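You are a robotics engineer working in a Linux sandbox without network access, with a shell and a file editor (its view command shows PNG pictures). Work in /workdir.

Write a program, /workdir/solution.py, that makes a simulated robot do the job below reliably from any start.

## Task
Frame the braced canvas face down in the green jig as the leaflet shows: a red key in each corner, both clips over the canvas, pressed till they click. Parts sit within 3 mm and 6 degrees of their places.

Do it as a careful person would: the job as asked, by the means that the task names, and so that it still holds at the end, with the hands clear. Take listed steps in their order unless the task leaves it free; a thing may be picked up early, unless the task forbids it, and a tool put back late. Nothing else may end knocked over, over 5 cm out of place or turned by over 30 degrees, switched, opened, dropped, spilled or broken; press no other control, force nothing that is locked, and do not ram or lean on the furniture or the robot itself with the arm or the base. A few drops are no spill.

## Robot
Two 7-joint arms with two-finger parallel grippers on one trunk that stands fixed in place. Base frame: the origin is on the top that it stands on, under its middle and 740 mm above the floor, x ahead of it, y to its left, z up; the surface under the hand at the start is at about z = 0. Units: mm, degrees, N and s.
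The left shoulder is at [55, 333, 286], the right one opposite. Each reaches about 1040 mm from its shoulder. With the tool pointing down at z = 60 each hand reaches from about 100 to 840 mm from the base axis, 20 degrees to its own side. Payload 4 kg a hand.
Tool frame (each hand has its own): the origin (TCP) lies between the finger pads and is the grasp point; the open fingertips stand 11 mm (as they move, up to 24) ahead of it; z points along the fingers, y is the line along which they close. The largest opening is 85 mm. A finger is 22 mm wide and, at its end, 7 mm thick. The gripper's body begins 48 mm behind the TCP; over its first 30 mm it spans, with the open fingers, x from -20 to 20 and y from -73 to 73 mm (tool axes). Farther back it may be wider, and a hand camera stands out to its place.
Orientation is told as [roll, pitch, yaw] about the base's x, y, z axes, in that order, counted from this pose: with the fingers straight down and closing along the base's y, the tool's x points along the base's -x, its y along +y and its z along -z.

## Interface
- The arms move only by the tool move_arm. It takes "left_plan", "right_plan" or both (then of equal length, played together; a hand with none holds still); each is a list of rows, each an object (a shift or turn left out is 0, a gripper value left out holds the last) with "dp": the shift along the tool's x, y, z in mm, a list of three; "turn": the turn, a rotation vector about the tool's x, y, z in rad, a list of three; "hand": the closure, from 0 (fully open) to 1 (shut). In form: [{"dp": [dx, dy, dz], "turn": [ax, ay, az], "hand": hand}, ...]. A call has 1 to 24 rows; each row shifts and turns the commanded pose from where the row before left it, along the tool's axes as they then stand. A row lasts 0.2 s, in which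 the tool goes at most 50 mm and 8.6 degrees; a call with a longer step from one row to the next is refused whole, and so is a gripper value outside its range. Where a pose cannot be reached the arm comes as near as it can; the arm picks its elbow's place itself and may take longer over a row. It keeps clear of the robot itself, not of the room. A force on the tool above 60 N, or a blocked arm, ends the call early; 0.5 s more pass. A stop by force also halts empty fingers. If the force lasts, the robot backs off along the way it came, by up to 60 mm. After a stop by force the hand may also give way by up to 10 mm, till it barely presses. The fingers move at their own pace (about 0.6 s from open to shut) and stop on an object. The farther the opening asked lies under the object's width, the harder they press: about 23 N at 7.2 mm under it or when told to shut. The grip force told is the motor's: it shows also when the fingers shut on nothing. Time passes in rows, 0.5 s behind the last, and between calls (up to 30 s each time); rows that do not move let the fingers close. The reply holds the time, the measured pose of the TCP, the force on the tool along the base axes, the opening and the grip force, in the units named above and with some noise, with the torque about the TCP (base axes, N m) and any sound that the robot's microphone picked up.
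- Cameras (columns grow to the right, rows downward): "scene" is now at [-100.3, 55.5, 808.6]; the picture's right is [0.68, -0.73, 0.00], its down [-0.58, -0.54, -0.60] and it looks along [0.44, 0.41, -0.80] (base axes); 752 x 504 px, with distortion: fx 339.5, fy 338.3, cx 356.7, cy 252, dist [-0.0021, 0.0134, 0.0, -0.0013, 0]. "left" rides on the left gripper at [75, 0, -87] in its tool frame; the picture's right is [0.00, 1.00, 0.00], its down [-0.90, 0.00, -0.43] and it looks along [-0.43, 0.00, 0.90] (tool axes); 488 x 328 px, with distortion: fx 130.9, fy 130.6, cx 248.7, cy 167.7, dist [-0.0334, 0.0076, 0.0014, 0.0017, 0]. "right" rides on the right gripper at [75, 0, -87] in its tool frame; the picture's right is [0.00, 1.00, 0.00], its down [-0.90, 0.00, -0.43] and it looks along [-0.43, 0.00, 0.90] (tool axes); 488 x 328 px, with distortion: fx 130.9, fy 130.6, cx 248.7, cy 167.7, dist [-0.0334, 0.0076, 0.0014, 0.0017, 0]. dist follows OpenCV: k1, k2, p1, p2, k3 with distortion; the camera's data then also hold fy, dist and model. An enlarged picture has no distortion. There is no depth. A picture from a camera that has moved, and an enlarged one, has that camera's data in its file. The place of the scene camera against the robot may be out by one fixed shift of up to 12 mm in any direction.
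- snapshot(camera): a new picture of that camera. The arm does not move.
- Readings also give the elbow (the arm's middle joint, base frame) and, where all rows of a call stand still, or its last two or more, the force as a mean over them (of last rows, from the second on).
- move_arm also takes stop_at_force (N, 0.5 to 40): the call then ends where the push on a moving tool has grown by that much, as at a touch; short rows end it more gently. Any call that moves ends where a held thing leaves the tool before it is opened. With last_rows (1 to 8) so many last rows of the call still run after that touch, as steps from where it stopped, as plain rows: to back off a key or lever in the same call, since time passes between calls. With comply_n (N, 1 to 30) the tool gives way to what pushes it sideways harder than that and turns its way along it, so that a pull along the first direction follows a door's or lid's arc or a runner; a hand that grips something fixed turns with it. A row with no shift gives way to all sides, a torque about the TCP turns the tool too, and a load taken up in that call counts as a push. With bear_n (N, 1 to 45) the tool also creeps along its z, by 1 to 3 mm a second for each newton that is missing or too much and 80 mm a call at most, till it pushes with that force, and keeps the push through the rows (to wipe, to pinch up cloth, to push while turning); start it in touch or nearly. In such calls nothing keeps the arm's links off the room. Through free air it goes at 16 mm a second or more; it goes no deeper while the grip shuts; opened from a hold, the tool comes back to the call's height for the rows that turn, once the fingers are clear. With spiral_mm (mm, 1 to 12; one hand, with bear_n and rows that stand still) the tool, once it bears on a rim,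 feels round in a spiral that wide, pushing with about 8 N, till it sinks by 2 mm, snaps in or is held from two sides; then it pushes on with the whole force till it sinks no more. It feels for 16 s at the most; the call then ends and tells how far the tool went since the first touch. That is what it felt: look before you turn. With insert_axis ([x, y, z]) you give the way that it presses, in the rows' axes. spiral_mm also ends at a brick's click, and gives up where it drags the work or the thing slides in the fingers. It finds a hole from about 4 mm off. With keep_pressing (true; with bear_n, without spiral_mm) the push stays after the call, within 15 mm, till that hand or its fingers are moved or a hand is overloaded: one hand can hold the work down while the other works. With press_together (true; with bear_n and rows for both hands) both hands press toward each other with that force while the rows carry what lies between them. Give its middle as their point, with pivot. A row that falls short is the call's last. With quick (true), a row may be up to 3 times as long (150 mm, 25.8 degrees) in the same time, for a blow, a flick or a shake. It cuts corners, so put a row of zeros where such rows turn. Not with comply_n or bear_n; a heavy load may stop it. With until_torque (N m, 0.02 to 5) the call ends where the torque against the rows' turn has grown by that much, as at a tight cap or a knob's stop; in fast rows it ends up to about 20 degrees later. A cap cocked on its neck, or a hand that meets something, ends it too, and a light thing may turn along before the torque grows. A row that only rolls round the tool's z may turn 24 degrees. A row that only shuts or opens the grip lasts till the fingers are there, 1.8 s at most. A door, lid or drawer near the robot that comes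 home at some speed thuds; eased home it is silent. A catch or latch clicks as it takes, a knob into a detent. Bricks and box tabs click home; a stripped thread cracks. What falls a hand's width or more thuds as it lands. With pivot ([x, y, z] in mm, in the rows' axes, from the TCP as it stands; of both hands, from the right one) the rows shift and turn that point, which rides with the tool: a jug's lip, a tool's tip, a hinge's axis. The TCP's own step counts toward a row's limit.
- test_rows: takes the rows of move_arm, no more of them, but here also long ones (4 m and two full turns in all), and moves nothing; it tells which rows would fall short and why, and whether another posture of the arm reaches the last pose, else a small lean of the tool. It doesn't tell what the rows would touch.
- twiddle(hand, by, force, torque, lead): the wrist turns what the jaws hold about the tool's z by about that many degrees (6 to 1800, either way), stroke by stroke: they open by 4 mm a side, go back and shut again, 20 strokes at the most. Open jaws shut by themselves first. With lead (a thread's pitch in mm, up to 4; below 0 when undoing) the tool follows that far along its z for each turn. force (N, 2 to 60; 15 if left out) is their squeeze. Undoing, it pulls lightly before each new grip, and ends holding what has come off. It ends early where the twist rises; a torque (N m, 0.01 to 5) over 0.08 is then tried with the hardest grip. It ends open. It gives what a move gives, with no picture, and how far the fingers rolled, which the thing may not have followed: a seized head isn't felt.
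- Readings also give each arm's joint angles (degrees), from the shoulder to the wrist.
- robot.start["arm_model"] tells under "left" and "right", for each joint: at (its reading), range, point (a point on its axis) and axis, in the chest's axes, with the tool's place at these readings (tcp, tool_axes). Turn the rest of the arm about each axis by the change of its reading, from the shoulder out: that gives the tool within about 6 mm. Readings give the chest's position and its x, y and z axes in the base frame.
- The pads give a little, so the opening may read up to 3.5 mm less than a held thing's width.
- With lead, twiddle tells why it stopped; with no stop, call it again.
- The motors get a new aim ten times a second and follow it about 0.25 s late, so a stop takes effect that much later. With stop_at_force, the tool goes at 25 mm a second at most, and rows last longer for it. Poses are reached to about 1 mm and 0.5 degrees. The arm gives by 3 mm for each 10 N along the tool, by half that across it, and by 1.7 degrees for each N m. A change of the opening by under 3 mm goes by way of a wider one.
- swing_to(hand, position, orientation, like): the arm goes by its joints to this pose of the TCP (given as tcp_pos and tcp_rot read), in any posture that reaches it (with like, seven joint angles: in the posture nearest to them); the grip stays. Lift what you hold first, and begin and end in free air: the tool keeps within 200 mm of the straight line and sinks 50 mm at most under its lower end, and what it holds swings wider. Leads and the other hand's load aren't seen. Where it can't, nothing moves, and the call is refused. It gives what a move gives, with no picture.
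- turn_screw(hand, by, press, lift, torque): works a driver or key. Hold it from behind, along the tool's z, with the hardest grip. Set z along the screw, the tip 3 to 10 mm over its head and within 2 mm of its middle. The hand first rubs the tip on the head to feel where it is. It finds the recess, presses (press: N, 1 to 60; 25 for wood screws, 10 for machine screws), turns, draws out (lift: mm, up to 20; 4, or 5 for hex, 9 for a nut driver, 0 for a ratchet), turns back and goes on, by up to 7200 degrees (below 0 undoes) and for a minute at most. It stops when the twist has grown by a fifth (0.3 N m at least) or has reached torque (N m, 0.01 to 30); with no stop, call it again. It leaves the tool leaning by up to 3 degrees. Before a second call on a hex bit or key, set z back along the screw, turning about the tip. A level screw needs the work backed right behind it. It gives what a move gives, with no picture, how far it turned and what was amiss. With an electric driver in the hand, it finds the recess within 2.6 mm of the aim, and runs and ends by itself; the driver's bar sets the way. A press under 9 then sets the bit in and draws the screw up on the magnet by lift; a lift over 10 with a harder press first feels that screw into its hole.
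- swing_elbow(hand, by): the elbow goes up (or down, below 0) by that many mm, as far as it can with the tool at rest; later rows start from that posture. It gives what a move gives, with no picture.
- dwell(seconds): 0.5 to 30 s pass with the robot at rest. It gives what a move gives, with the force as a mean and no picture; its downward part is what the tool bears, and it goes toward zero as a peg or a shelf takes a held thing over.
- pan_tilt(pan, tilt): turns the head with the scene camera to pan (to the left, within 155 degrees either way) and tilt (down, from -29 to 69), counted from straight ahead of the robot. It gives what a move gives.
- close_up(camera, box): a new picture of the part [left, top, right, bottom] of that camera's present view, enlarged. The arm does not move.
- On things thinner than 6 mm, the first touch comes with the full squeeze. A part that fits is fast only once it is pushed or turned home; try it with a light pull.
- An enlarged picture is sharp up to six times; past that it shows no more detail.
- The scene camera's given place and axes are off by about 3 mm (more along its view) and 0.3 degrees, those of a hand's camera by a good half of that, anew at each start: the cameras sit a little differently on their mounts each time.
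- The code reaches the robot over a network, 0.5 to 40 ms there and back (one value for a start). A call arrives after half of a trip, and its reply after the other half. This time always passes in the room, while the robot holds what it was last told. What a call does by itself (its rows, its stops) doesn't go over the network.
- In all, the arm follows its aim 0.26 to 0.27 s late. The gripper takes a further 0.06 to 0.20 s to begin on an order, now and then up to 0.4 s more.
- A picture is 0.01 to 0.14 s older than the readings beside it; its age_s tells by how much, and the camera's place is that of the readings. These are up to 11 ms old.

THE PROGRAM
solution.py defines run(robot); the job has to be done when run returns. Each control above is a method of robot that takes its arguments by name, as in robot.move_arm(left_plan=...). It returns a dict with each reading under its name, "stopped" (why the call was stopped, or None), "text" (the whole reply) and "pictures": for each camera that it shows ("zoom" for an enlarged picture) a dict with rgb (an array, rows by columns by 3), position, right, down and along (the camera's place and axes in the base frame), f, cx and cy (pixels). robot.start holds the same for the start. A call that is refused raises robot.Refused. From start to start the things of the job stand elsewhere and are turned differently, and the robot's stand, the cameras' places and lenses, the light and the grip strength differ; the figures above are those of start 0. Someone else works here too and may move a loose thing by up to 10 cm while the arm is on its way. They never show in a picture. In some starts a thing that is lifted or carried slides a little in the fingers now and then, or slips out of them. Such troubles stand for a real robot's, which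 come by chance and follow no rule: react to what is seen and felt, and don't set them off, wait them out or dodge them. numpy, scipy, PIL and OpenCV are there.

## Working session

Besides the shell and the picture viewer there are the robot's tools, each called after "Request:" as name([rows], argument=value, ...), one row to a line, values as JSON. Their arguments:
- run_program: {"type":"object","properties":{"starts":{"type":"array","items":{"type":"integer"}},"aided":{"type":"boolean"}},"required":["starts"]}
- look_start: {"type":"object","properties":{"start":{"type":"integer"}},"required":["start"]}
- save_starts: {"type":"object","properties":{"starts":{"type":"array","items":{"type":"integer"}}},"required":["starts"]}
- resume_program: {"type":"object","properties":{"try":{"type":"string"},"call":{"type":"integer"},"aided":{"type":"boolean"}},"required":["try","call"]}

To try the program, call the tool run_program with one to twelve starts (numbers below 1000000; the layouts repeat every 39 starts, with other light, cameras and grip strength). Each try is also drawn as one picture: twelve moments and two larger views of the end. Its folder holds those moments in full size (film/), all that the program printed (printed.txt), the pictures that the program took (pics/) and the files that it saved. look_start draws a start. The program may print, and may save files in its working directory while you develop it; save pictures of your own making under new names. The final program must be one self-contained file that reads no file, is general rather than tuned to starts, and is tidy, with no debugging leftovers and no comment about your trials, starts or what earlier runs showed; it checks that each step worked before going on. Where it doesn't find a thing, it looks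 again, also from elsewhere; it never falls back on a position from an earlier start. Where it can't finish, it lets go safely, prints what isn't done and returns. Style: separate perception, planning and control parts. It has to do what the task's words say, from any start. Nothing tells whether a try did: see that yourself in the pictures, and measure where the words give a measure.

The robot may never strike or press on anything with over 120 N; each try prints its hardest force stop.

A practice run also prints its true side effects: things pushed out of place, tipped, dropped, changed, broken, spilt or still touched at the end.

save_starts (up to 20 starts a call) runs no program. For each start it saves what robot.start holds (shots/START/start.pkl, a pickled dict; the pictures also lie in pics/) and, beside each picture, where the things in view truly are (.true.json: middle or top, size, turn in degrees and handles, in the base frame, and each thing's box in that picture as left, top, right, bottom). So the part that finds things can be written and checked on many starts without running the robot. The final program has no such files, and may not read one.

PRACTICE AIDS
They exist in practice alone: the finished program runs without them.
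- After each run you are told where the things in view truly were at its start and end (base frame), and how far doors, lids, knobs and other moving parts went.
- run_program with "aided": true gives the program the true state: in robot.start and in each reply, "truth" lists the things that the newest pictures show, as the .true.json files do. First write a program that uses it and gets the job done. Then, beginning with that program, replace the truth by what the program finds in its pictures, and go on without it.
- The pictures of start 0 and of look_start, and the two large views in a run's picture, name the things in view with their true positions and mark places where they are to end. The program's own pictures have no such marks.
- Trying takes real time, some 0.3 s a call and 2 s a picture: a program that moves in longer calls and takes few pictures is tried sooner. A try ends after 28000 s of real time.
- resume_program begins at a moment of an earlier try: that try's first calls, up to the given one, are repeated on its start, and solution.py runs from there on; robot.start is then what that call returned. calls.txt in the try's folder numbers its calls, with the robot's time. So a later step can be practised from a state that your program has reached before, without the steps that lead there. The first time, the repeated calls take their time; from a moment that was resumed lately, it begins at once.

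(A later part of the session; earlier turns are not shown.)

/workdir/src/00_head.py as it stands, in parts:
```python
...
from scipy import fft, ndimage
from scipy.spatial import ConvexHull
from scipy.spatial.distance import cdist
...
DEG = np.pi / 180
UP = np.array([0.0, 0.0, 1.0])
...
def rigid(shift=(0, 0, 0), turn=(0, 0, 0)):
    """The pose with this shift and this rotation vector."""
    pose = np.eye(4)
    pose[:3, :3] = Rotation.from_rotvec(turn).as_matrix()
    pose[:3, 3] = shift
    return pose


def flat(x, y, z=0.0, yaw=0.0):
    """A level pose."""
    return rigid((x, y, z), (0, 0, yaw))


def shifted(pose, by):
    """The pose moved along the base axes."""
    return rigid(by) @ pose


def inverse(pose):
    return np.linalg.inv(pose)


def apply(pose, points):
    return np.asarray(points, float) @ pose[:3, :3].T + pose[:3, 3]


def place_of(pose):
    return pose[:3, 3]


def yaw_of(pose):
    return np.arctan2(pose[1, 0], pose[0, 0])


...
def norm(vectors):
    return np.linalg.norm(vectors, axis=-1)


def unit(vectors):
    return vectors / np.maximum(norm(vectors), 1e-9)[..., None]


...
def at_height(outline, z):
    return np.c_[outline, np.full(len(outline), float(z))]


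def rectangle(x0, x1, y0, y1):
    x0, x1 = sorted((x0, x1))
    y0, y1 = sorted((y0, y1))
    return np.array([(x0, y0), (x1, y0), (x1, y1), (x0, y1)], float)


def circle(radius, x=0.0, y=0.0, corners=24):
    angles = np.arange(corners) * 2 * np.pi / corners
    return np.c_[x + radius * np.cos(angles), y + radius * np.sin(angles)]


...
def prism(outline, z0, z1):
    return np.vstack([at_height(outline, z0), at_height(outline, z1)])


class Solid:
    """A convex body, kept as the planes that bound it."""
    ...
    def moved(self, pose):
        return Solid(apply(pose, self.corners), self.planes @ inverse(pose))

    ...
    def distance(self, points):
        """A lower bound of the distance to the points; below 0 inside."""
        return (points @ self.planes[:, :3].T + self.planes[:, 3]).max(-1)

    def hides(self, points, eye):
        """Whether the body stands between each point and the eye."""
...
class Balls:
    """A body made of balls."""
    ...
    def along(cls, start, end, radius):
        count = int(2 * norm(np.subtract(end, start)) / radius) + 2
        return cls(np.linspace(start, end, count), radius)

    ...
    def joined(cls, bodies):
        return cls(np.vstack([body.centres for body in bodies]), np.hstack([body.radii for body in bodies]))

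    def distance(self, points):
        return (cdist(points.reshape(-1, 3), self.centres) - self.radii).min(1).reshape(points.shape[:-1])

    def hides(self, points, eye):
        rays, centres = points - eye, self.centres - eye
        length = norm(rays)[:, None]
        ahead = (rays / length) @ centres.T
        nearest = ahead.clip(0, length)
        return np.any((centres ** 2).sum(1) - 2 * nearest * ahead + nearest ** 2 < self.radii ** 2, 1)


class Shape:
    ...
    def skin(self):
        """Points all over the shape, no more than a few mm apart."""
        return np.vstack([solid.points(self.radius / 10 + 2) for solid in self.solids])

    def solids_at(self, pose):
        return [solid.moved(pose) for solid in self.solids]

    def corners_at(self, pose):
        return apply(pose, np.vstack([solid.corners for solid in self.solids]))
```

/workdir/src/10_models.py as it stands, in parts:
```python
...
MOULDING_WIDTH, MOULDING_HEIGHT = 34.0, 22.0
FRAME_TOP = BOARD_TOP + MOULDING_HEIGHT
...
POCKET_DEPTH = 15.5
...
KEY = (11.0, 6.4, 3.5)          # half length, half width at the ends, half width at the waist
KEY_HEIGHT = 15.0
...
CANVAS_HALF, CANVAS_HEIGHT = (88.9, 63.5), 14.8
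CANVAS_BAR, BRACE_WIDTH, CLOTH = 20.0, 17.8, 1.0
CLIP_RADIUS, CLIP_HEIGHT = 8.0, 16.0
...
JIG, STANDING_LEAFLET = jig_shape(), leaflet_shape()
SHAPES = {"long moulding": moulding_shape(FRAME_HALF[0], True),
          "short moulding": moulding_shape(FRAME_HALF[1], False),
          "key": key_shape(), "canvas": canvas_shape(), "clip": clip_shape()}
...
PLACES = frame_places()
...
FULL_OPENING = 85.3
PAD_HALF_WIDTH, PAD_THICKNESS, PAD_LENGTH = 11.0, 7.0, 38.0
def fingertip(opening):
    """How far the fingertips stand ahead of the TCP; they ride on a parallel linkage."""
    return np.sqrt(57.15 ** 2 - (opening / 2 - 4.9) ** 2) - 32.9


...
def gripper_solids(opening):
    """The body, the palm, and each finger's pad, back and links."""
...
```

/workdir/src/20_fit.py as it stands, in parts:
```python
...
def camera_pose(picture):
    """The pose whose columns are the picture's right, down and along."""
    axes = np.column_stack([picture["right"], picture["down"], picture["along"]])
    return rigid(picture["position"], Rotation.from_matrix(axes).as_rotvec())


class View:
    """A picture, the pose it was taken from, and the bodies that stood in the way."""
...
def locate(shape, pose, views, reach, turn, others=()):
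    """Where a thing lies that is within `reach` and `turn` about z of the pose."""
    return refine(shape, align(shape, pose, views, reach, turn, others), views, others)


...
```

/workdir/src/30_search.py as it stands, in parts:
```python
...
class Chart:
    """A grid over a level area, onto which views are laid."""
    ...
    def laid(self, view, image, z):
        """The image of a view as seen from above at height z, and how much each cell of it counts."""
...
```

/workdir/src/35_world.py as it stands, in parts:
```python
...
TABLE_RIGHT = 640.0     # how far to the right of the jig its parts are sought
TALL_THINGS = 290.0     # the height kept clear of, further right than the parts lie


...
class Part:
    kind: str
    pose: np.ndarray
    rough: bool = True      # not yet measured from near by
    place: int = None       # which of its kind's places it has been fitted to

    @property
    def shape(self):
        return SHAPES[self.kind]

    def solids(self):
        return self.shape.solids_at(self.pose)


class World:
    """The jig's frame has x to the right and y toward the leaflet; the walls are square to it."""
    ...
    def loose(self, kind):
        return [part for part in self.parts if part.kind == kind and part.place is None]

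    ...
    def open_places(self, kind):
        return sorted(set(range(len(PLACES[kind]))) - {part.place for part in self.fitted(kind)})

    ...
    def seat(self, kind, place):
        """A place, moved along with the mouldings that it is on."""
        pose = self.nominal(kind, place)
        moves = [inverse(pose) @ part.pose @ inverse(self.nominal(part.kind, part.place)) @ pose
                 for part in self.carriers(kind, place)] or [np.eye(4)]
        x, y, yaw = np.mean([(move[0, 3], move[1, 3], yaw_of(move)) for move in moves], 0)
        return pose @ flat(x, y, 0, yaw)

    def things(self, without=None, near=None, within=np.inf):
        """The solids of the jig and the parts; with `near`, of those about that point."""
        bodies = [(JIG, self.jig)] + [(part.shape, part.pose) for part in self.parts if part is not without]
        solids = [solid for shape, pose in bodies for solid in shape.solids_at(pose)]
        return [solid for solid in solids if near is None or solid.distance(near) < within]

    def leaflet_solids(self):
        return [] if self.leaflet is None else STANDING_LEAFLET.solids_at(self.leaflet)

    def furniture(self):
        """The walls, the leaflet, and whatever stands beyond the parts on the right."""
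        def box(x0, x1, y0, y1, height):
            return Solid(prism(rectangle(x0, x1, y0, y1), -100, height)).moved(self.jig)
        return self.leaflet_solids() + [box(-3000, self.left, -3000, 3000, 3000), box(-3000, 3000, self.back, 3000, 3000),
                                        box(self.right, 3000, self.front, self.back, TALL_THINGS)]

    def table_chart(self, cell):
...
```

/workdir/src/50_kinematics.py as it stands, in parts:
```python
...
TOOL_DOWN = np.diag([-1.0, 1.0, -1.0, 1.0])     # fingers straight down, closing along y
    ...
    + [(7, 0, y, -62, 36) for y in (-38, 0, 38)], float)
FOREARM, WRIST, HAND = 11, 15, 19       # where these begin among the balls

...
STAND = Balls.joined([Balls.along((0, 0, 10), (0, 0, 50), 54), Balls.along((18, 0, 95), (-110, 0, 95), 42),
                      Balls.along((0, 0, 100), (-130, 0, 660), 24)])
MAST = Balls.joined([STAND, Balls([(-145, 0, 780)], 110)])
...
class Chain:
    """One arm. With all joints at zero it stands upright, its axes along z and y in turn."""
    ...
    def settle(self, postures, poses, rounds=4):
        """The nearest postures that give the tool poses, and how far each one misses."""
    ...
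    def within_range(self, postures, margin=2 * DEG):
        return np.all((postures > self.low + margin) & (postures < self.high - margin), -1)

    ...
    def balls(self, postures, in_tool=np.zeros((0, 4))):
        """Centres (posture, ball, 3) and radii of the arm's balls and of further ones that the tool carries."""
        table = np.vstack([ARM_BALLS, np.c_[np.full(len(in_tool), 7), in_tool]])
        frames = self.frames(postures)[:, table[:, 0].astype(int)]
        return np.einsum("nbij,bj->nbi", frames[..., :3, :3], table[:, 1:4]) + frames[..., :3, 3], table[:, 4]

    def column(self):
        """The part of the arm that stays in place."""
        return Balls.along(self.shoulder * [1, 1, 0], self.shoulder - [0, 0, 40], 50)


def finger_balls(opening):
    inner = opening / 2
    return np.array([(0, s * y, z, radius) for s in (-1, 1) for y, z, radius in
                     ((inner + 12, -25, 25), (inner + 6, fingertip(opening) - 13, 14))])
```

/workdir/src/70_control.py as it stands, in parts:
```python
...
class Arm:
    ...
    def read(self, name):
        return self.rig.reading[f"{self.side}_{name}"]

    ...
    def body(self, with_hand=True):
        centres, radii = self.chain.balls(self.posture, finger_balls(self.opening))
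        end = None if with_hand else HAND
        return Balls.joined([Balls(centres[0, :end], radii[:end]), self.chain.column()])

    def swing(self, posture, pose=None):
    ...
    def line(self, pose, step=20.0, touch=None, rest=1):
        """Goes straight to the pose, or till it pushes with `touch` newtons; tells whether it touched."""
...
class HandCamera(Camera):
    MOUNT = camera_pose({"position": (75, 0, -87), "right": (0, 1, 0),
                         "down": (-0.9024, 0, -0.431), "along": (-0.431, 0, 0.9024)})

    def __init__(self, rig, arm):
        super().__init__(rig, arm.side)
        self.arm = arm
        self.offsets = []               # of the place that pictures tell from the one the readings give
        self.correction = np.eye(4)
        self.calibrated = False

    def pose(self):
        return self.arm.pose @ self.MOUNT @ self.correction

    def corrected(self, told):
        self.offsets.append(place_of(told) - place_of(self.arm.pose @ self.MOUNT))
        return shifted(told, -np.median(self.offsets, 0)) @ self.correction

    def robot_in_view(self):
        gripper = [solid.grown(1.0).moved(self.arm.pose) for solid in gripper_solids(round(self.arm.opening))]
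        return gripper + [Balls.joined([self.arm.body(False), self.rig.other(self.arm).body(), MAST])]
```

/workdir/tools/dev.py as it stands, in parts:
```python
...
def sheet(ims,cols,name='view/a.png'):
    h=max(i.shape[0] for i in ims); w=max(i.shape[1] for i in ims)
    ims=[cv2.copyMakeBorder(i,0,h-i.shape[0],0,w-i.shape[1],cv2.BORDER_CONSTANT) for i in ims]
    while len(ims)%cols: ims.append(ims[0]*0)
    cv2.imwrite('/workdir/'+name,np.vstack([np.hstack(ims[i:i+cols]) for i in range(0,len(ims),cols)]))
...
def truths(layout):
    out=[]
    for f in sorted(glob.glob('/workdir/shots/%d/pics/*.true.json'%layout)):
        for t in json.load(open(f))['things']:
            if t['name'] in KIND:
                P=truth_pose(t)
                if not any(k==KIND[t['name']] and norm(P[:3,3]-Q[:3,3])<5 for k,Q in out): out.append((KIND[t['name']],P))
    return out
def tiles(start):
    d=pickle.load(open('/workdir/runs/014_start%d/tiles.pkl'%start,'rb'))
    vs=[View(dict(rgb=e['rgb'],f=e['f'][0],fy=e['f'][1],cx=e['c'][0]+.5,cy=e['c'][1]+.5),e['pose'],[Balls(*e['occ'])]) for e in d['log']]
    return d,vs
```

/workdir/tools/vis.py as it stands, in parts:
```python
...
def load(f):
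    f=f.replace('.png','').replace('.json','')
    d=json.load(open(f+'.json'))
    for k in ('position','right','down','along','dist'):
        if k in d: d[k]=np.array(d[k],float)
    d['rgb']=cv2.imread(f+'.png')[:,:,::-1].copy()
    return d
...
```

```bash
cd /workdir; cat > /tmp/t8.py <<'EOF'
exec(open('/workdir/tools/dev.py').read())
ims=[]
for start in map(int,sys.argv[1:]):
    d,vs=tiles(start); J=d['J']; T=truths(start-39)
    g=locate(STANDING_LEAFLET,J@flat(0,190),[vs[0]],160,20*DEG)
    for v in vs: v.occluders+=STANDING_LEAFLET.solids_at(g.pose)
    vz=[v for v in vs if v.focal[0]>500]
    ch=Chart(J,(-600,-375),(640,450),1.5)
    tot=0; W=1e-3
    for v in vz:
        im,w=ch.laid(v,v.rgb.astype(np.float32),8)
        if im is not None: tot=tot+im*w[...,None]; W=W+w
    im=(255*(np.clip(tot/W[...,None],0,255)/255)**0.7).astype(np.uint8)[:,:,::-1].copy()
    for k,P in T:
        c=(inverse(ch.frame)@P)[:2,3]/ch.cell
        cv2.circle(im,(int(c[0]),int(c[1])),14,(0,255,255),1)
    ims.append(im[::-1])
sheet(ims,2)
EOF
python3 /tmp/t8.py 40 41 44 46
```

```text
(no output)
```

View /workdir/view/a.png

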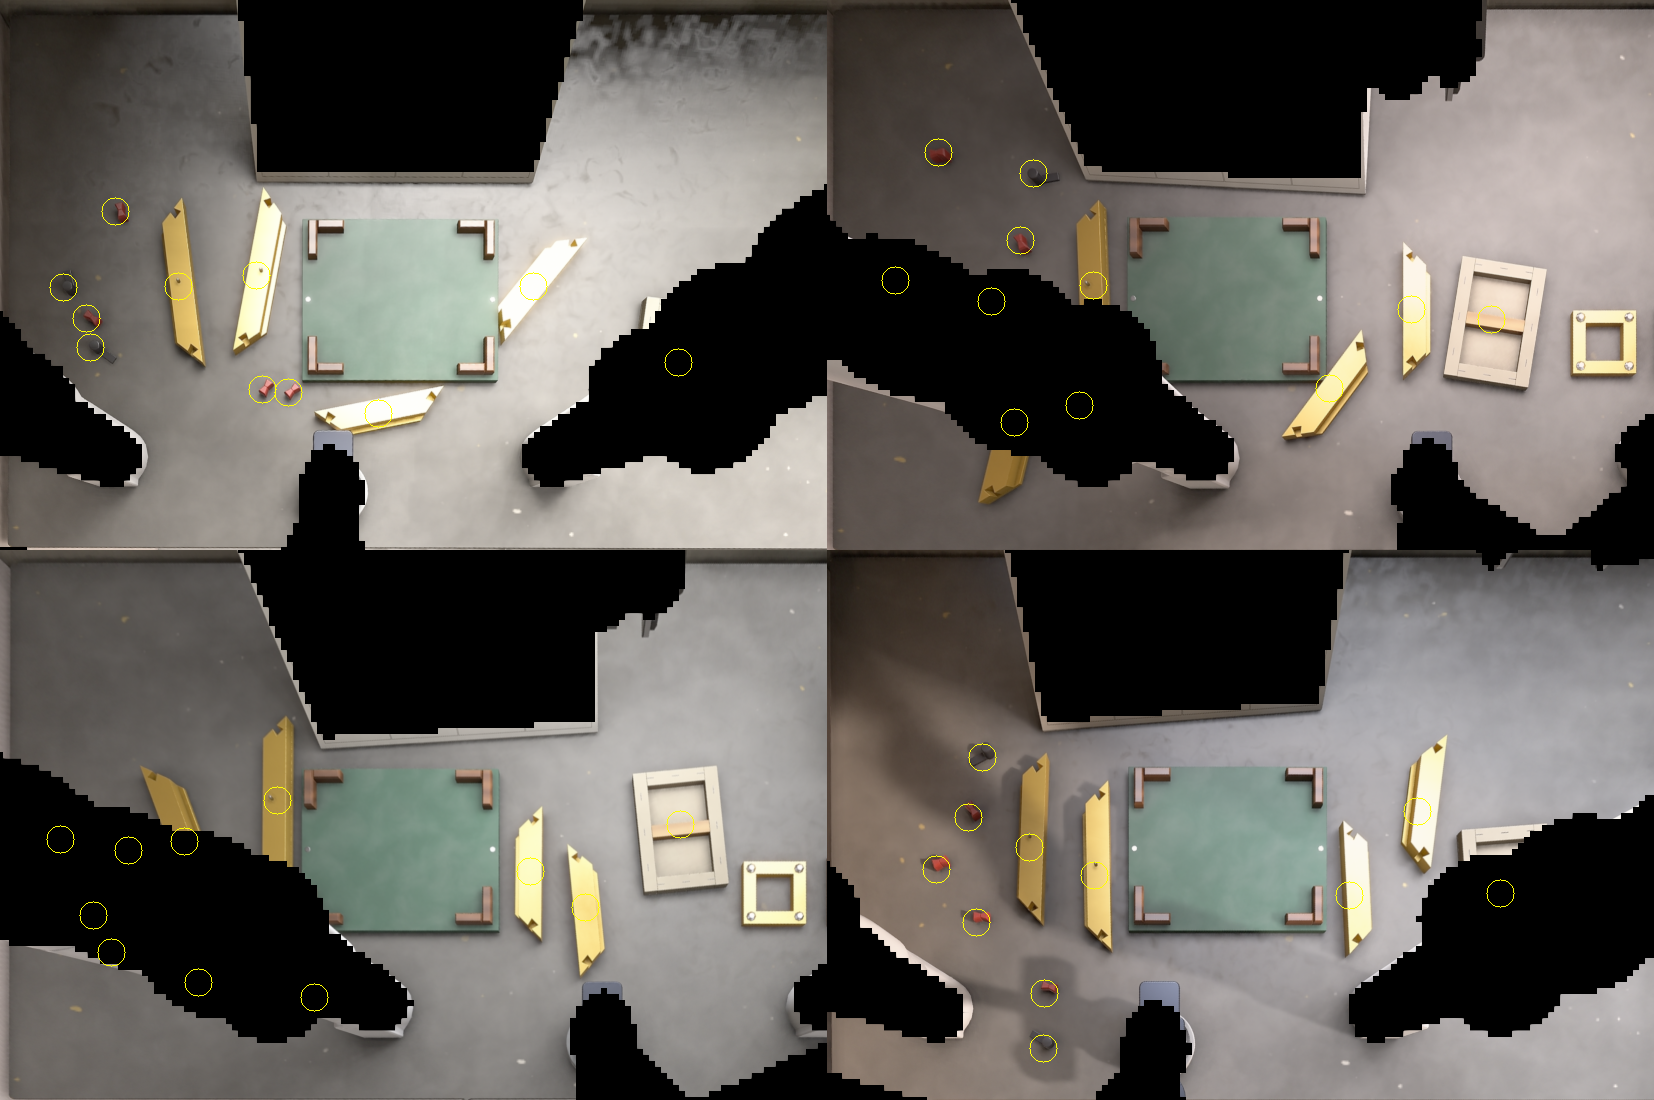

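```bash
cd /workdir; cat > src/60_planning.py <<'EOF'


# ======================================================================================
# Planning, part 2: free postures, and routes between them
# ======================================================================================

HOVER = 75.0            # how high over the table a part's underside is carried
LINK_SLACK, HAND_SLACK = 20.0, 6.0


@dataclass
class Load:
    part: Part
    in_tool: np.ndarray     # the part's pose in the tool frame


class Space:
    """The room that one arm has, with its fingers at an opening and with what they hold."""

    def __init__(self, world, chain, other_arm, opening=50.0, load=None):
        self.chain, self.load = chain, load
        self.furniture = world.furniture()
        self.bodies = Balls.joined([MAST, other_arm])
        self.floor = world.height() + 8
        self.in_tool = finger_balls(opening)
        if load:
            points = np.vstack([solid.points(30) for solid in load.part.shape.solids_at(load.in_tool)])
            self.in_tool = np.vstack([self.in_tool, np.c_[points, np.zeros(len(points))]])

    def clearance(self, postures, at_work=False):
        """How much room each posture has to spare; at work, the fingers may go down among the things."""
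        centres, radii = self.chain.balls(postures, self.in_tool)
        room = np.min([body.distance(centres) for body in self.furniture + [self.bodies]], 0)
        room[:, FOREARM:] = np.minimum(room[:, FOREARM:], self.chain.column().distance(centres[:, FOREARM:]))
        upper_arm = norm(centres[:, HAND:, None] - centres[:, None, :ELBOW]) - radii[:ELBOW]
        room[:, HAND:] = np.minimum(room[:, HAND:], upper_arm.min(2))
        room -= np.where(np.arange(len(radii)) < HAND, LINK_SLACK, HAND_SLACK)
        aloft = np.s_[:, :PALM if at_work else None]
        room[aloft] = np.minimum(room[aloft], centres[aloft][..., 2] - self.floor)
        return (room - radii)[:, SHOULDER:].min(1)

    def strain(self, postures, room):
        """A cost for being cramped, near a joint's limit or stretched out."""
        to_limit = np.minimum(postures - self.chain.low, self.chain.high - postures).min(1)
        return (np.maximum(1 - room / 25, 0) + np.maximum(1 - to_limit / (10 * DEG), 0)
                + 2 * np.maximum(1 - postures[:, 3] / (35 * DEG), 0) + 0.4 * np.abs(postures[:, 2]))

    def stances(self, pose, lift=0.0):
        """Free postures `lift` above a tool pose, from which the tool can go straight down to it; their costs."""
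        above = self.chain.postures(shifted(pose, lift * UP))
        if not len(above):
            return above, np.zeros(0)
        down, miss = self.chain.settle(above, pose)
        room = np.minimum(self.clearance(above, True), self.clearance(down, True))
        good = (room > 0) & (miss < 1) & self.chain.within_range(down, 3 * DEG)
        return above[good], np.maximum(self.strain(above, room), self.strain(down, room))[good]

    def upright(self, tools):
        """Where the top of the load, or the back of the empty hand, points."""
        return tools[:, :3, :3] @ (self.load.in_tool[:3, 2] if self.load else -UP)

    def passable(self, start, end, gently):
        """Whether the joints can go evenly from one posture to the other; gently is level and low."""
        path = np.linspace(start, end, int(np.abs(end - start).max() / (2.5 * DEG)) + 3)
        tools = self.chain.tools(path)
        places = tools[:, :3, 3]
        chord = places[-1] - places[0]
        share = ((places - places[0]) @ chord / max(chord @ chord, 1)).clip(0, 1)
        heights, lean = places[:, 2], np.arccos(self.upright(tools)[:, 2].clip(-1, 1))
        if norm(places - places[0] - share[:, None] * chord).max() > 160 or heights.min() < min(heights[[0, -1]]) - 35:
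            return False
        if gently and (heights.max() > max(heights[[0, -1]]) + 30 or lean.max() > max(lean[[0, -1]]) + 12 * DEG):
            return False
        room = self.clearance(path)
        leaving = [room[i] + 0.15 * norm(places - places[i]) for i in (0, -1)]
        return np.all(room > np.minimum(np.min(leaving, 0), 0) - 3)

    def waypoints(self, start, end, count, rise, random):
        """Free, upright postures scattered about the way between two others."""
        share, spread = random.uniform(0.05, 0.95, (count, 1)), random.uniform(0, 0.8, (count, 1)) ** 2
        postures = start + share * (end - start) + spread * random.normal(size=(count, 7))
        tools = self.chain.tools(postures)
        up = self.upright(tools)
        righting = unit(np.cross(up, UP)) * np.arccos(up[:, 2:].clip(-1, 1))
        tools[:, :3, :3] = Rotation.from_rotvec(righting).as_matrix() @ tools[:, :3, :3]
        heights = self.chain.tools(np.array([start, end]))[:, 2, 3]
        tools[:, 2, 3] = np.interp(share[:, 0], (0, 1), heights) + rise * random.uniform(size=count) ** 2
        postures, miss = self.chain.settle(postures, tools, 6)
        return postures[(miss < 30) & self.chain.within_range(postures, 4 * DEG) & (self.clearance(postures) > 0)]

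    def route(self, start, end, random):
        """The postures to swing through, the last of them `end`; None if there is no way."""
        for gently, rise in ((True, 15), (False, 350)) if self.load else ((False, 120), (False, 400)):
            if self.passable(start, end, gently):
                return [end]
            nodes = np.vstack([start, end, self.waypoints(start, end, 160, rise, random)])
            lengths, free = cdist(nodes, nodes, "chebyshev") + 0.1 * cdist(nodes, nodes) + 0.3, set()
            for _ in range(500):
                _, onward = dijkstra(lengths, indices=1, return_predecessors=True)
                if onward[0] < 0:
                    break
                way = [0]
                while way[-1] != 1:
                    way.append(onward[way[-1]])
                for leg in set(zip(way, way[1:])) - free:
                    if self.passable(*nodes[list(leg)], gently):
                        free.add(leg)
                    else:
                        lengths[leg] = lengths[leg[::-1]] = np.inf
                if free.issuperset(zip(way, way[1:])):
                    return list(nodes[way[1:]])
        return None


def travel(starts, ends):
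    """The cost of going from each of some postures to each of some others."""
    return 0.4 * cdist(np.atleast_2d(starts), np.atleast_2d(ends), "chebyshev")


def resting_posture(world, chain, other_chain):
    """Upright, with the hand high up and turned away from the other arm as far as the walls allow."""
    outward = -np.sign(chain.shoulder[1])
    postures = np.array([(outward * swing, -8, 0, 62, 0, 100, 0) for swing in (40, 25, 10, -5, -20, -35, -50)]) * DEG
    room = Space(world, chain, other_chain.column()).clearance(postures)
    return postures[np.argmax(np.minimum(room, 30))]


# ======================================================================================
# Planning, part 3: grasps, transfers and places to look from
# ======================================================================================

@dataclass
class Grip:
    """How a kind of part is taken."""
    width: float        # between the pads
    low: float          # height of the fingertips over the part's underside
    top: float          # up to where the pads touch it
    yaws: tuple         # (turn of the hand against the part in degrees, cost)
    offsets: tuple      # along the pads


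MOULDING_GRIP = Grip(MOULDING_WIDTH, 10.0, MOULDING_HEIGHT, ((0, 0), (180, 0)), (0, -22, 22, -44, 44))
GRIPS = {"long moulding": MOULDING_GRIP, "short moulding": MOULDING_GRIP,
         "key": Grip(2 * KEY[0], 4.8, KEY_HEIGHT, ((-90, 0), (90, 0)), (0,)),
         "canvas": Grip(BRACE_WIDTH, 5.0, CANVAS_HEIGHT, ((-90, 0), (90, 0)), (0, -15, 15)),
         "clip": Grip(2 * CLIP_RADIUS, 5.5, CLIP_HEIGHT,
                      tuple((yaw - 90, abs(yaw) / 120) for yaw in range(-150, 181, 30)), (0,))}
FINGER_MARGIN = 2.5
RELEASE_PLAY = 8.0      # how much wider than the part the fingers open to let go of it


@dataclass(eq=False)
class Grasp:
    tool: np.ndarray    # the tool's pose in the part's frame
    opening: float      # on the way down
    cost: float


@dataclass(eq=False)
class Goal:
    pose: np.ndarray
    place: int = None   # None for a free spot on the table


@dataclass
class Transfer:
    cost: float
    side: str
    part: Part
    grasp: Grasp
    posture: np.ndarray     # hovering over the part
    goal: Goal


def pads_over(turned, opening, low, top):
    """The tool pose whose pads reach down to `low`, with what they cover below `top` about the z axis."""
    x, z = np.meshgrid(np.linspace(-PAD_HALF_WIDTH, PAD_HALF_WIDTH, 23), fingertip(opening) - np.arange(PAD_LENGTH))
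    pad = apply(turned, np.c_[x.ravel(), np.zeros(x.size), z.ravel()])
    rise = low - pad[:, 2].min()
    x, y, _ = pad[pad[:, 2] + rise <= top].mean(0)
    return shifted(turned, (-x, -y, rise))


@lru_cache(maxsize=None)
def grasps(kind):
    """All grasps of a kind of part, the best first. The hand leans only about its closing line."""
    grip, found = GRIPS[kind], []
    for (yaw, cost), offset, lean in itertools.product(grip.yaws, grip.offsets, (0, -12, 12, -24, 24, -36, -48, -60)):
        heading = flat(0, 0, 0, yaw * DEG)
        tool = pads_over(heading @ TOOL_DOWN @ rigid(turn=(0, lean * DEG, 0)), grip.width, grip.low, grip.top)
        for play, penalty in ((18, 0), (9, 0.5)):
            found.append(Grasp(shifted(tool, offset * heading[:3, 0]), grip.width + play,
                               cost + penalty + (abs(offset) / 25) ** 1.5 + (abs(lean) / 15) ** 1.5))
    return sorted(found, key=lambda grasp: grasp.cost)


@lru_cache(maxsize=None)
def gripper_skin(opening):
    return np.vstack([solid.points(5) for solid in gripper_solids(opening)])


def finger_room(tool, opening, solids):
    """The least distance from the gripper to the solids."""
    points = apply(tool, gripper_skin(opening))
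    points = points[points[:, 2] < FRAME_TOP + CLIP_HEIGHT + 10]
    return min([solid.distance(points).min(initial=np.inf) for solid in solids], default=np.inf)


def lift_from(pose):
    return max(HOVER - pose[2, 3], 45.0)


class Planner:
    """Chooses what an arm is to do. While one arm works, the other is at rest."""

    def __init__(self, world, chains):
        self.world, self.chains = world, chains
        self.random = np.random.default_rng(0)

    def other_chain(self, side):
        return next(chain for name, chain in self.chains.items() if name != side)

    def rest(self, side):
        return resting_posture(self.world, self.chains[side], self.other_chain(side))

    def space(self, side):
        other = self.other_chain(side)
        return Space(self.world, self.chains[side], other.body(resting_posture(self.world, other, self.chains[side])))

    def places(self, kind):
        turns = np.arange(0, 2 * np.pi, SHAPES[kind].period)
        return [Goal(self.world.seat(kind, place) @ flat(0, 0, 0, turn), place)
                for place in self.world.open_places(kind) for turn in turns]

    def fingers_fit(self, part, pose, tool, opening):
        """Whether the open fingers have room around the part, if it lay at the pose."""
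        solids = self.world.things(part, place_of(pose @ tool), 110) + part.shape.solids_at(pose)
        return finger_room(pose @ tool, opening, solids) > FINGER_MARGIN

    def stances(self, space, part, pose, tool, opening):
        postures, costs = space.stances(pose @ tool, lift_from(pose))
        keep = np.s_[:] if len(postures) and self.fingers_fit(part, pose, tool, opening) else np.s_[:0]
        return postures[keep], costs[keep]

    def direct(self, parts, goals, starts, limit=np.inf):
        """The cheapest way to take one of the parts to one of the goals; `starts` holds each arm's posture and cost."""
        kind, best = parts[0].kind, None
        spaces = {side: self.space(side) for side in starts}
        for grasp in grasps(kind):
            if grasp.cost > min(limit, best.grasp.cost + 1.2 if best else np.inf):
                break
            for side, (posture, first_cost) in starts.items():
                picks = [(part, *self.stances(spaces[side], part, part.pose, grasp.tool, grasp.opening)) for part in parts]
                picks = [pick for pick in picks if len(pick[1])]
                for goal in goals if picks else ():
                    puts, put_costs = self.stances(spaces[side], picks[0][0], goal.pose, grasp.tool,
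                                                   GRIPS[kind].width + RELEASE_PLAY)
                    for part, hovers, costs in picks if len(puts) else ():
                        totals = (first_cost + grasp.cost + part.setbacks + costs + travel(posture, hovers)[0]
                                  + (travel(hovers, puts) + put_costs).min(1))
                        if best is None or totals.min() < best.cost:
                            best = Transfer(totals.min(), side, part, grasp, hovers[totals.argmin()], goal)
        return best

    def free_spots(self, part):
        """Poses on the table with room around them for the part and the fingers."""
        world, radius = self.world, part.shape.radius
        x, y = np.meshgrid(np.arange(world.left + 100, world.right - 100, 45), np.arange(world.front + 80, world.back - 100, 45))
        points = apply(world.jig, np.c_[x.ravel(), y.ravel(), np.full(x.size, 5.0)])
        bodies = world.things(part) + world.furniture() + [STAND] + [chain.column() for chain in self.chains.values()]
        poses = [world.jig @ flat(*spot, 0, yaw) for spot, point in zip(np.c_[x.ravel(), y.ravel()], points)
                 if min(body.distance(point[None])[0] for body in bodies) > 45
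                 for yaw in np.arange(0, part.shape.period, np.pi / 4)]
        outline = part.shape.skin[part.shape.skin[:, 2] < 1] + 5 * UP
        outlines = np.array([apply(pose, outline) for pose in poses])
        room = np.min([body.distance(outlines).min(1) for body in bodies], 0)
        on_table = apply(inverse(world.jig), outlines)[..., 1].min(1) > world.front + 30
        return [pose for pose, good in zip(poses, on_table & (room > 14)) if good]

    def staging_goals(self, part, side, starts, count=6):
        """Free spots in easy reach of one arm, from which the part can go straight to its place."""
        def awkwardness(pose):
            reach = {name: norm(pose[:2, 3] - chain.shoulder[:2]) for name, chain in self.chains.items()}
            return (abs(reach[side] - 450) + max(abs(distance - 450) for distance in reach.values())
                    + 0.3 * norm(place_of(pose) - place_of(part.pose)))
        goals, origin, places = [], part.pose, self.places(part.kind)
        for pose in sorted(self.free_spots(part), key=awkwardness)[:120]:
            part.pose = pose
            if self.direct([part], places, starts, limit=2.6):
                goals.append(Goal(pose))
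            if len(goals) == count:
                break
        part.pose = origin
        return goals

    def transfer(self, kind, starts):
        """What to do next with a kind of part: straight into the jig or, failing that, to a handier spot."""
        parts = self.world.loose(kind)
        best = self.direct(parts, self.places(kind), starts, limit=4.5)
        for part, side in itertools.product(parts, starts):
            goals = [] if best else self.staging_goals(part, side, starts)
            best = self.direct([part], goals, {side: starts[side]}) if goals else best
        return best or self.direct(parts, self.places(kind), starts)

    def delivery(self, side, load, goals, posture):
        """The nearest goal that a held part can be brought to, and the posture over it."""
        space, options = self.space(side), []
        for goal in goals:
            puts, costs = self.stances(space, load.part, goal.pose, inverse(load.in_tool),
                                       GRIPS[load.part.kind].width + RELEASE_PLAY)
            options += [(cost, goal, put) for cost, put in zip(costs + travel(posture, puts)[0], puts)]
        return min(options, key=lambda option: option[0])[1:] if options else None

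    def lookouts(self, side, point, distance, posture):
        """(cost, posture, yaw) from which a hand's camera looks at the point, the cheapest first."""
        space, found = self.space(side), []
        blinds = self.world.leaflet_solids() + [STAND] + [chain.column() for chain in self.chains.values()]
        for yaw, lean in itertools.product(np.arange(-180, 180, 30) * DEG, (0, 20, -20, -35)):
            tool = flat(0, 0, 0, yaw) @ TOOL_DOWN @ rigid(turn=(0, lean * DEG, 0))
            tool = shifted(tool, point - apply(tool @ CAMERA_MOUNT, (0, 0, distance)))
            if any(body.hides(point[None] + 10 * UP, place_of(tool @ CAMERA_MOUNT))[0] for body in blinds):
                continue
            postures, costs = space.stances(tool)
            if len(postures):
                costs = costs + travel(posture, postures)[0] + abs(lean) / 25 + 100 * (space.clearance(postures) < 0)
                found.append((costs.min(), postures[costs.argmin()], yaw))
        return sorted((lookout for lookout in found if lookout[0] < 100), key=lambda lookout: lookout[0])
EOF
python3 - <<'EOF'
import re
def sub(f,a,b):
    s=open(f).read(); assert a in s,(f,a); open(f,'w').write(s.replace(a,b))
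sub('src/00_head.py','from scipy.spatial import ConvexHull','from scipy.sparse.csgraph import dijkstra\nfrom scipy.spatial import ConvexHull')
sub('src/50_kinematics.py','FOREARM, WRIST, HAND = 11, 15, 19       # where these begin among the balls','SHOULDER, ELBOW, FOREARM, HAND, PALM = 2, 9, 11, 19, 23     # where these end or begin among the balls\nCAMERA_MOUNT = camera_pose({"position": (75, 0, -87), "right": (0, 1, 0),\n                            "down": (-0.9024, 0, -0.431), "along": (-0.431, 0, 0.9024)})')
sub('src/50_kinematics.py','''        return Balls.along(self.shoulder * [1, 1, 0], self.shoulder - [0, 0, 40], 50)
''','''        return Balls.along(self.shoulder * [1, 1, 0], self.shoulder - [0, 0, 40], 50)

    def body(self, posture, opening=FULL_OPENING, with_hand=True):
        centres, radii = self.balls(posture, finger_balls(opening))
        end = None if with_hand else HAND
        return Balls.joined([Balls(centres[0, :end], radii[:end]), self.column()])
''')
sub('src/70_control.py','''        centres, radii = self.chain.balls(self.posture, finger_balls(self.opening))
        end = None if with_hand else HAND
        return Balls.joined([Balls(centres[0, :end], radii[:end]), self.chain.column()])
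''','''        return self.chain.body(self.posture, self.opening, with_hand)
''')
sub('src/70_control.py','''    MOUNT = camera_pose({"position": (75, 0, -87), "right": (0, 1, 0),
                         "down": (-0.9024, 0, -0.431), "along": (-0.431, 0, 0.9024)})

''','')
sub('src/70_control.py','self.MOUNT','CAMERA_MOUNT')
sub('src/35_world.py','''TALL_THINGS = 290.0     # the height kept clear of, further right than the parts lie
''','''WALL_DOUBT = 8.0
''')
sub('src/35_world.py','''    place: int = None       # which of its kind's places it has been fitted to
''','''    place: int = None       # which of its kind's places it has been fitted to
    setbacks: int = 0       # how often it was taken in vain
''')
sub('src/35_world.py','''        """The walls, the leaflet, and whatever stands beyond the parts on the right."""
        def box(x0, x1, y0, y1, height):
            return Solid(prism(rectangle(x0, x1, y0, y1), -100, height)).moved(self.jig)
        return self.leaflet_solids() + [box(-3000, self.left, -3000, 3000, 3000), box(-3000, 3000, self.back, 3000, 3000),
                                        box(self.right, 3000, self.front, self.back, TALL_THINGS)]
''','''        """The walls, the leaflet, and room for other people's work and leaflets on the right."""
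        def box(x0, x1, y0, y1, height):
            return Solid(prism(rectangle(x0, x1, y0, y1), -100, height)).moved(self.jig)
        far = 3000
        return self.leaflet_solids() + [box(-far, self.left + WALL_DOUBT, -far, far, far),
                                        box(-far, far, self.back - WALL_DOUBT, far, far),
                                        box(self.right, far, self.front, self.back, 160),
                                        box(self.right, far, 60, self.back, 280)]

    def height(self):
        """How high the jig and the parts stand."""
        return max([FRAME_TOP] + [part.shape.corners_at(part.pose)[:, 2].max() for part in self.parts])
''')
EOF
cat >> tools/dev.py <<'EOF'
def true_world(k):
    s=pickle.load(open('/workdir/shots/%d/start.pkl'%k,'rb')); JJ=pickle.load(open('/workdir/tools/jigs.pkl','rb'))
    w=World(); w.jig=JJ[k]; w.left,w.back,w.front=-600,445,-375
    C={a:Chain(s['arm_model'][a],s['chest position']) for a in ('left','right')}
    q={a:np.radians(s[a+'_joint angles']) for a in C}
    p=s['pictures']['scene']; v=View(p,camera_pose(p),[Balls.joined([C[a].body(q[a]) for a in C])])
    w.leaflet=locate(STANDING_LEAFLET,w.jig@flat(0,190),[v],160,20*DEG).pose
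    w.parts=[Part(kk,P) for kk,P in truths(k)]
    return w,C,q
EOF
cat > /tmp/t9.py <<'EOF'
exec(open('/workdir/tools/dev.py').read())
for k in map(int,sys.argv[1:]):
    w,C,q=true_world(k); P=Planner(w,C); out=[]; t00=time.time()
    print('layout',k,'jig',w.jig[:2,3].round(),round(yaw_of(w.jig)/DEG),len(w.parts))
    def go(side,end,load=None,opening=50):
        o='left' if side=='right' else 'right'; t0=time.time()
        r=Space(w,C[side],C[o].body(q[o]),opening,load).route(q[side],end,P.random)
        T=0 if r is None else sum(np.abs(a-b).max() for a,b in zip([q[side]]+r,r))/DEG/20
        q[side]=end; return ('NONE' if r is None else '%d/%.0fs'%(len(r),T))+('[%.1f]'%(time.time()-t0) if time.time()-t0>1 else '')
    print('  park',[ (go(s,P.rest(s)),round(q[s][0]/DEG)) for s in C]); cur=None
    for kind in PLACES:
        n=0
        while w.loose(kind) and n<8:
            n+=1; t0=time.time()
            tr=P.transfer(kind,{s:(q[s],0 if s==cur else 1) for s in C}); t1=time.time()-t0
            if tr is None: print('  ',kind,'NO PLAN',[p.pose[:2,3].round() for p in w.loose(kind)],w.open_places(kind),'%.1f'%t1); break
            pk=go(cur,P.rest(cur)) if cur not in (None,tr.side) else ''
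            cur=tr.side; a=go(cur,tr.posture); load=Load(tr.part,inverse(tr.grasp.tool))
            g,put=P.delivery(cur,load,[tr.goal],q[cur]); b=go(cur,put,load,GRIPS[kind].width)
            lean=np.degrees(np.arccos(-tr.grasp.tool[2,2]))
            if tr.grasp.cost>0.6 or g.place is None or 'NONE' in a+b+pk or '[' in a+b+pk or t1>3 or len(sys.argv)<4:
                print('  ',kind,tr.part.pose[:2,3].round(),cur,'->',g.place,g.pose[:2,3].round(),'lean %.0f gc %.1f cost %.1f'%(lean,tr.grasp.cost,tr.cost),pk,a,b,'t %.1f'%t1)
            tr.part.pose=g.pose; tr.part.place=g.place
    print('  total %.0f s'%(time.time()-t00))
EOF
python3 /tmp/t9.py 0 1
```

```text
Still running in the background as job /tmp/bash_jobs.1000/8c40293d923b (pid 2759).
```

```bash
cat /tmp/bash_jobs.1000/8c40293d923b/stdout /tmp/bash_jobs.1000/8c40293d923b/stderr; kill -INT 2759; pkill -INT -f t9.py; sleep 2; cat /tmp/bash_jobs.1000/8c40293d923b/stdout /tmp/bash_jobs.1000/8c40293d923b/stderr | tail -40; pkill -f t9.py
```

```text
layout 0 jig [301. 403.] -90 11
  park [('1/5s', -40), ('1/7s', 40)]
   long moulding [500. 827.] left -> 1 [383. 403.] lean 0 gc 0.0 cost 2.3  1/3s 2/6s t 0.7
   long moulding [236. 594.] left -> 0 [220. 403.] lean 24 gc 2.0 cost 3.4  1/3s 1/1s t 1.2
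   short moulding [312. 136.] left -> 0 [301. 510.] lean 0 gc 0.0 cost 1.8  1/3s NONE[2.3] t 1.1
   short moulding [171. 209.] right -> 1 [301. 296.] lean 12 gc 0.7 cost 3.3 NONE[1.4] 1/3s 4/13s[1.7] t 0.7
Traceback (most recent call last):
  File "/tmp/t9.py", line 15, in <module>
    tr=P.transfer(kind,{s:(q[s],0 if s==cur else 1) for s in C}); t1=time.time()-t0
  File "/workdir/src/60_planning.py", line 301, in transfer
    goals = [] if best else self.staging_goals(part, side, starts)
                            ~~~~~~~~~~~~~~~~~~^^^^^^^^^^^^^^^^^^^^
  File "/workdir/src/60_planning.py", line 289, in staging_goals
    if self.direct([part], places, starts, limit=2.6):
       ~~~~~~~~~~~^^^^^^^^^^^^^^^^^^^^^^^^^^^^^^^^^^^
  File "/workdir/src/60_planning.py", line 256, in direct
    puts, put_costs = self.stances(spaces[side], picks[0][0], goal.pose, grasp.tool,
                      ~~~~~~~~~~~~^^^^^^^^^^^^^^^^^^^^^^^^^^^^^^^^^^^^^^^^^^^^^^^^^^
  File "/workdir/src/60_planning.py", line 241, in stances
    postures, costs = space.stances(pose @ tool, lift_from(pose))
                      ~~~~~~~~~~~~~^^^^^^^^^^^^^^^^^^^^^^^^^^^^^^
  File "/workdir/src/60_planning.py", line 54, in stances
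    room = np.minimum(self.clearance(above, True), self.clearance(down, True))
                                                   ~~~~~~~~~~~~~~^^^^^^^^^^^^
  File "/workdir/src/60_planning.py", line 33, in clearance
    room = np.min([body.distance(centres) for body in self.furniture + [self.bodies]], 0)
                   ~~~~~~~~~~~~~^^^^^^^^^
  File "/workdir/src/00_head.py", line 171, in distance
    return (cdist(points.reshape(-1, 3), self.centres) - self.radii).min(1).reshape(points.shape[:-1])
            ~~~~~^^^^^^^^^^^^^^^^^^^^^^^^^^^^^^^^^^^^^
KeyboardInterrupt
```

```bash
cd /workdir; python3 - <<'EOF'
s=open('src/60_planning.py').read()
a=s.index('    def places(self, kind):'); b=s.index('    def lookouts(')
s=s[:a]+'''    def places(self, kind):
        turns = np.arange(0, 2 * np.pi, SHAPES[kind].period)
        return [Goal(self.world.seat(kind, place) @ flat(0, 0, 0, turn), place)
                for place in self.world.open_places(kind) for turn in turns]

    def fingers_fit(self, part, pose, tool, opening):
        """Whether the open fingers would have room around the part, if it lay at the pose."""
        solids = self.world.things(part, place_of(pose @ tool), 110) + part.shape.solids_at(pose)
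        return finger_room(pose @ tool, opening, solids) > FINGER_MARGIN

    def stances(self, space, part, pose, tool, opening, sparing=0.0):
        postures, costs = space.stances(pose @ tool, lift_from(pose))
        fit = len(postures) and self.fingers_fit(part, shifted(pose, sparing * UP), tool, opening)
        return (postures, costs) if fit else (postures[:0], costs[:0])

    def deliveries(self, space, part, tool, goals):
        """(goal, postures over it, their costs) for the goals that a part can be brought to in a grasp."""
        grip = GRIPS[part.kind]
        options = [(goal, *self.stances(space, part, goal.pose, tool, grip.width + RELEASE_PLAY,
                                        0 if goal.place is None else grip.sparing)) for goal in goals]
        return [option for option in options if len(option[1])]

    def direct(self, parts, goals, starts, limit=np.inf):
        """The cheapest way to take one of the parts to one of the goals.

        `starts` holds, for each arm that may do it, its posture and the cost of calling on it.
        """
        best, spaces = None, {side: self.space(side) for side in starts}
        for grasp, side in itertools.product(grasps(parts[0].kind), starts):
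            if grasp.cost > min(limit, best.grasp.cost + 1.2 if best else np.inf):
                break
            posture, first_cost = starts[side]
            picks = [(part, *self.stances(spaces[side], part, part.pose, grasp.tool, grasp.opening)) for part in parts]
            picks = [pick for pick in picks if len(pick[1])]
            puts = self.deliveries(spaces[side], picks[0][0], grasp.tool, goals) if picks else []
            for (part, hovers, costs), (goal, overs, put_costs) in itertools.product(picks, puts):
                totals = (first_cost + grasp.cost + part.setbacks + costs + travel(posture, hovers)[0]
                          + (travel(hovers, overs) + put_costs).min(1))
                if best is None or totals.min() < best.cost:
                    best = Transfer(totals.min(), side, part, grasp, hovers[totals.argmin()], goal)
        return best

    def free_spots(self, part):
        """Poses on the table with room around them for the part and the fingers."""
        world = self.world
        bodies = world.things(part) + world.furniture() + [STAND] + [chain.column() for chain in self.chains.values()]
        spots = itertools.product(np.arange(world.left + 100, world.right - 100, 40),
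                                  np.arange(world.front + 80, world.back - 100, 40),
                                  np.arange(0, part.shape.period, np.pi / 4))
        poses = np.array([world.jig @ flat(x, y, 0, yaw) for x, y, yaw in spots])
        fingers = at_height(circle(GRIPS[part.kind].width / 2 + 22, corners=8), 0)
        outline = np.vstack([solid.points(25) for solid in part.shape.solids] + [fingers]) * [1, 1, 0] + 5 * UP
        outlines = outline @ poses[:, :3, :3].transpose(0, 2, 1) + poses[:, None, :3, 3]
        room = np.min([body.distance(outlines).min(1) for body in bodies], 0)
        return poses[(room > 12) & (apply(inverse(world.jig), outlines)[..., 1].min(1) > world.front + 30)]

    def staging_goals(self, part, first, count=8):
        """Free spots in reach of the first arm from which the part can go straight into the jig."""
        places, spaces = self.places(part.kind), {side: self.space(side) for side in self.chains}
        finishers = (option for option in itertools.product(grasps(part.kind), spaces)
                     if self.deliveries(spaces[option[1]], part, option[0].tool, places))
        finishers = list(itertools.islice(finishers, 4))

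        def awkwardness(pose):
            sides = {first, finishers[0][1]}
            return (max(abs(norm(pose[:2, 3] - self.chains[side].shoulder[:2]) - 460) for side in sides)
                    + 0.15 * norm(place_of(pose) - place_of(self.world.jig)))
        spots = sorted(self.free_spots(part), key=awkwardness)[:200] if finishers else []
        good = (Goal(pose) for pose in spots if any(
            len(self.stances(spaces[side], part, pose, grasp.tool, grasp.opening)[0]) for grasp, side in finishers))
        return list(itertools.islice(good, count))

    def transfer(self, kind, starts):
        """What to do next with a kind of part: straight into the jig or, failing that, to a handier spot."""
        parts, places = self.world.loose(kind), self.places(kind)
        best = self.direct(parts, places, starts, limit=4.5)
        if best is None and not any(part.staged for part in parts):
            options = [self.direct([part], self.staging_goals(part, side), {side: starts[side]})
                       for part, side in itertools.product(parts, starts)]
            best = min(filter(None, options), key=lambda option: option.cost, default=None)
        return best or self.direct(parts, places, starts)

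    def delivery(self, side, load, goals, posture):
        """The nearest of the goals that a held part can be brought to, and the posture over it."""
        options = [(cost, goal, over)
                   for goal, overs, costs in self.deliveries(self.space(side), load.part, inverse(load.in_tool), goals)
                   for over, cost in zip(overs, costs + travel(posture, overs)[0])]
        return min(options, key=lambda option: option[0])[1:] if options else None

'''+s[b:]
s=s.replace('''    offsets: tuple      # along the pads
''','''    offsets: tuple      # along the pads
    sparing: float = 0  # how far over its place the fingers stay, where it sinks in deeper than they can
''').replace("((-90, 0), (90, 0)), (0,)),\n         \"canvas\"","((-90, 0), (90, 0)), (0,), POCKET_DEPTH),\n         \"canvas\"")
s=s.replace(" and not any(part.staged for part in parts)","")
open('src/60_planning.py','w').write(s)
EOF
timeout 300 python3 -u /tmp/t9.py 0 1
```

```text
layout 0 jig [301. 403.] -90 11
  park [('1/5s', -40), ('1/7s', 40)]
   long moulding [500. 827.] left -> 1 [383. 403.] lean 0 gc 0.0 cost 2.3  1/3s 2/6s t 0.7
   long moulding [236. 594.] left -> 0 [220. 403.] lean 24 gc 2.0 cost 3.4  1/3s 1/1s t 1.7
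   short moulding [312. 136.] left -> 0 [301. 510.] lean 0 gc 0.0 cost 1.8  1/3s NONE[2.6] t 1.2
   short moulding [171. 209.] right -> 1 [301. 296.] lean 12 gc 0.7 cost 3.3 NONE[1.9] 1/3s 4/13s[1.9] t 0.8
   key [481. 654.] left -> 1 [383. 510.] lean 0 gc 0.0 cost 2.1 NONE 1/2s 1/2s t 1.4
   key [454. 591.] left -> 0 [383. 296.] lean 0 gc 0.0 cost 1.2  1/6s 1/1s t 0.9
   key [323. 882.] left -> 2 [220. 510.] lean 12 gc 0.7 cost 3.0  1/5s 2/5s t 0.6
   key NO PLAN [array([522., 615.])] [3] 2.7
   canvas [307. -17.] left -> 0 [301. 403.] lean 0 gc 0.0 cost 2.2  1/7s 1/2s t 1.3
   clip [136. 682.] left -> 1 [380. 403.] lean 0 gc 0.0 cost 1.3  1/4s 1/5s t 1.3
   clip [345. 773.] left -> 0 [223. 403.] lean 12 gc 0.7 cost 3.1  1/2s 2/6s t 0.9
  total 22 s
layout 1 jig [289. -91.] -90 11
  park [('1/7s', -10), ('1/7s', 40)]
   long moulding [333. 111.] right -> 1 [370. -90.] lean 0 gc 0.0 cost 1.9  1/3s 1/3s t 2.0
   long moulding [316. 229.] right -> 0 [207. -91.] lean 0 gc 0.0 cost 1.3  1/3s 1/4s t 0.8
   short moulding [125. -71.] right -> 0 [288.  16.] lean 0 gc 0.0 cost 1.4  1/1s 1/5s t 1.4
   short moulding [ 317. -304.] right -> 1 [ 290. -198.] lean 12 gc 0.7 cost 1.3  1/2s 1/1s t 1.6
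   key [162. 102.] right -> 1 [370.  17.] lean 0 gc 0.0 cost 0.6  1/3s 1/1s t 3.5
   key [429. 323.] left -> 3 [ 208. -198.] lean 0 gc 0.0 cost 2.0 1/3s 1/4s 1/4s t 1.8
   key [268. 366.] left -> 2 [207.  16.] lean 12 gc 0.7 cost 2.2  1/3s 1/2s t 1.5
   key NO PLAN [array([158.,  63.])] [0] 5.3
   canvas [ 202. -521.] right -> 0 [289. -91.] lean 12 gc 0.7 cost 3.1 2/4s 2/4s 1/3s t 1.2
   clip [225. 360.] right -> 1 [367. -90.] lean 12 gc 1.2 cost 2.5  1/5s 1/4s t 5.6
   clip [314. 401.] left -> 0 [210. -91.] lean 0 gc 0.0 cost 3.0 1/7s 1/4s 1/4s t 0.5
  total 26 s
```

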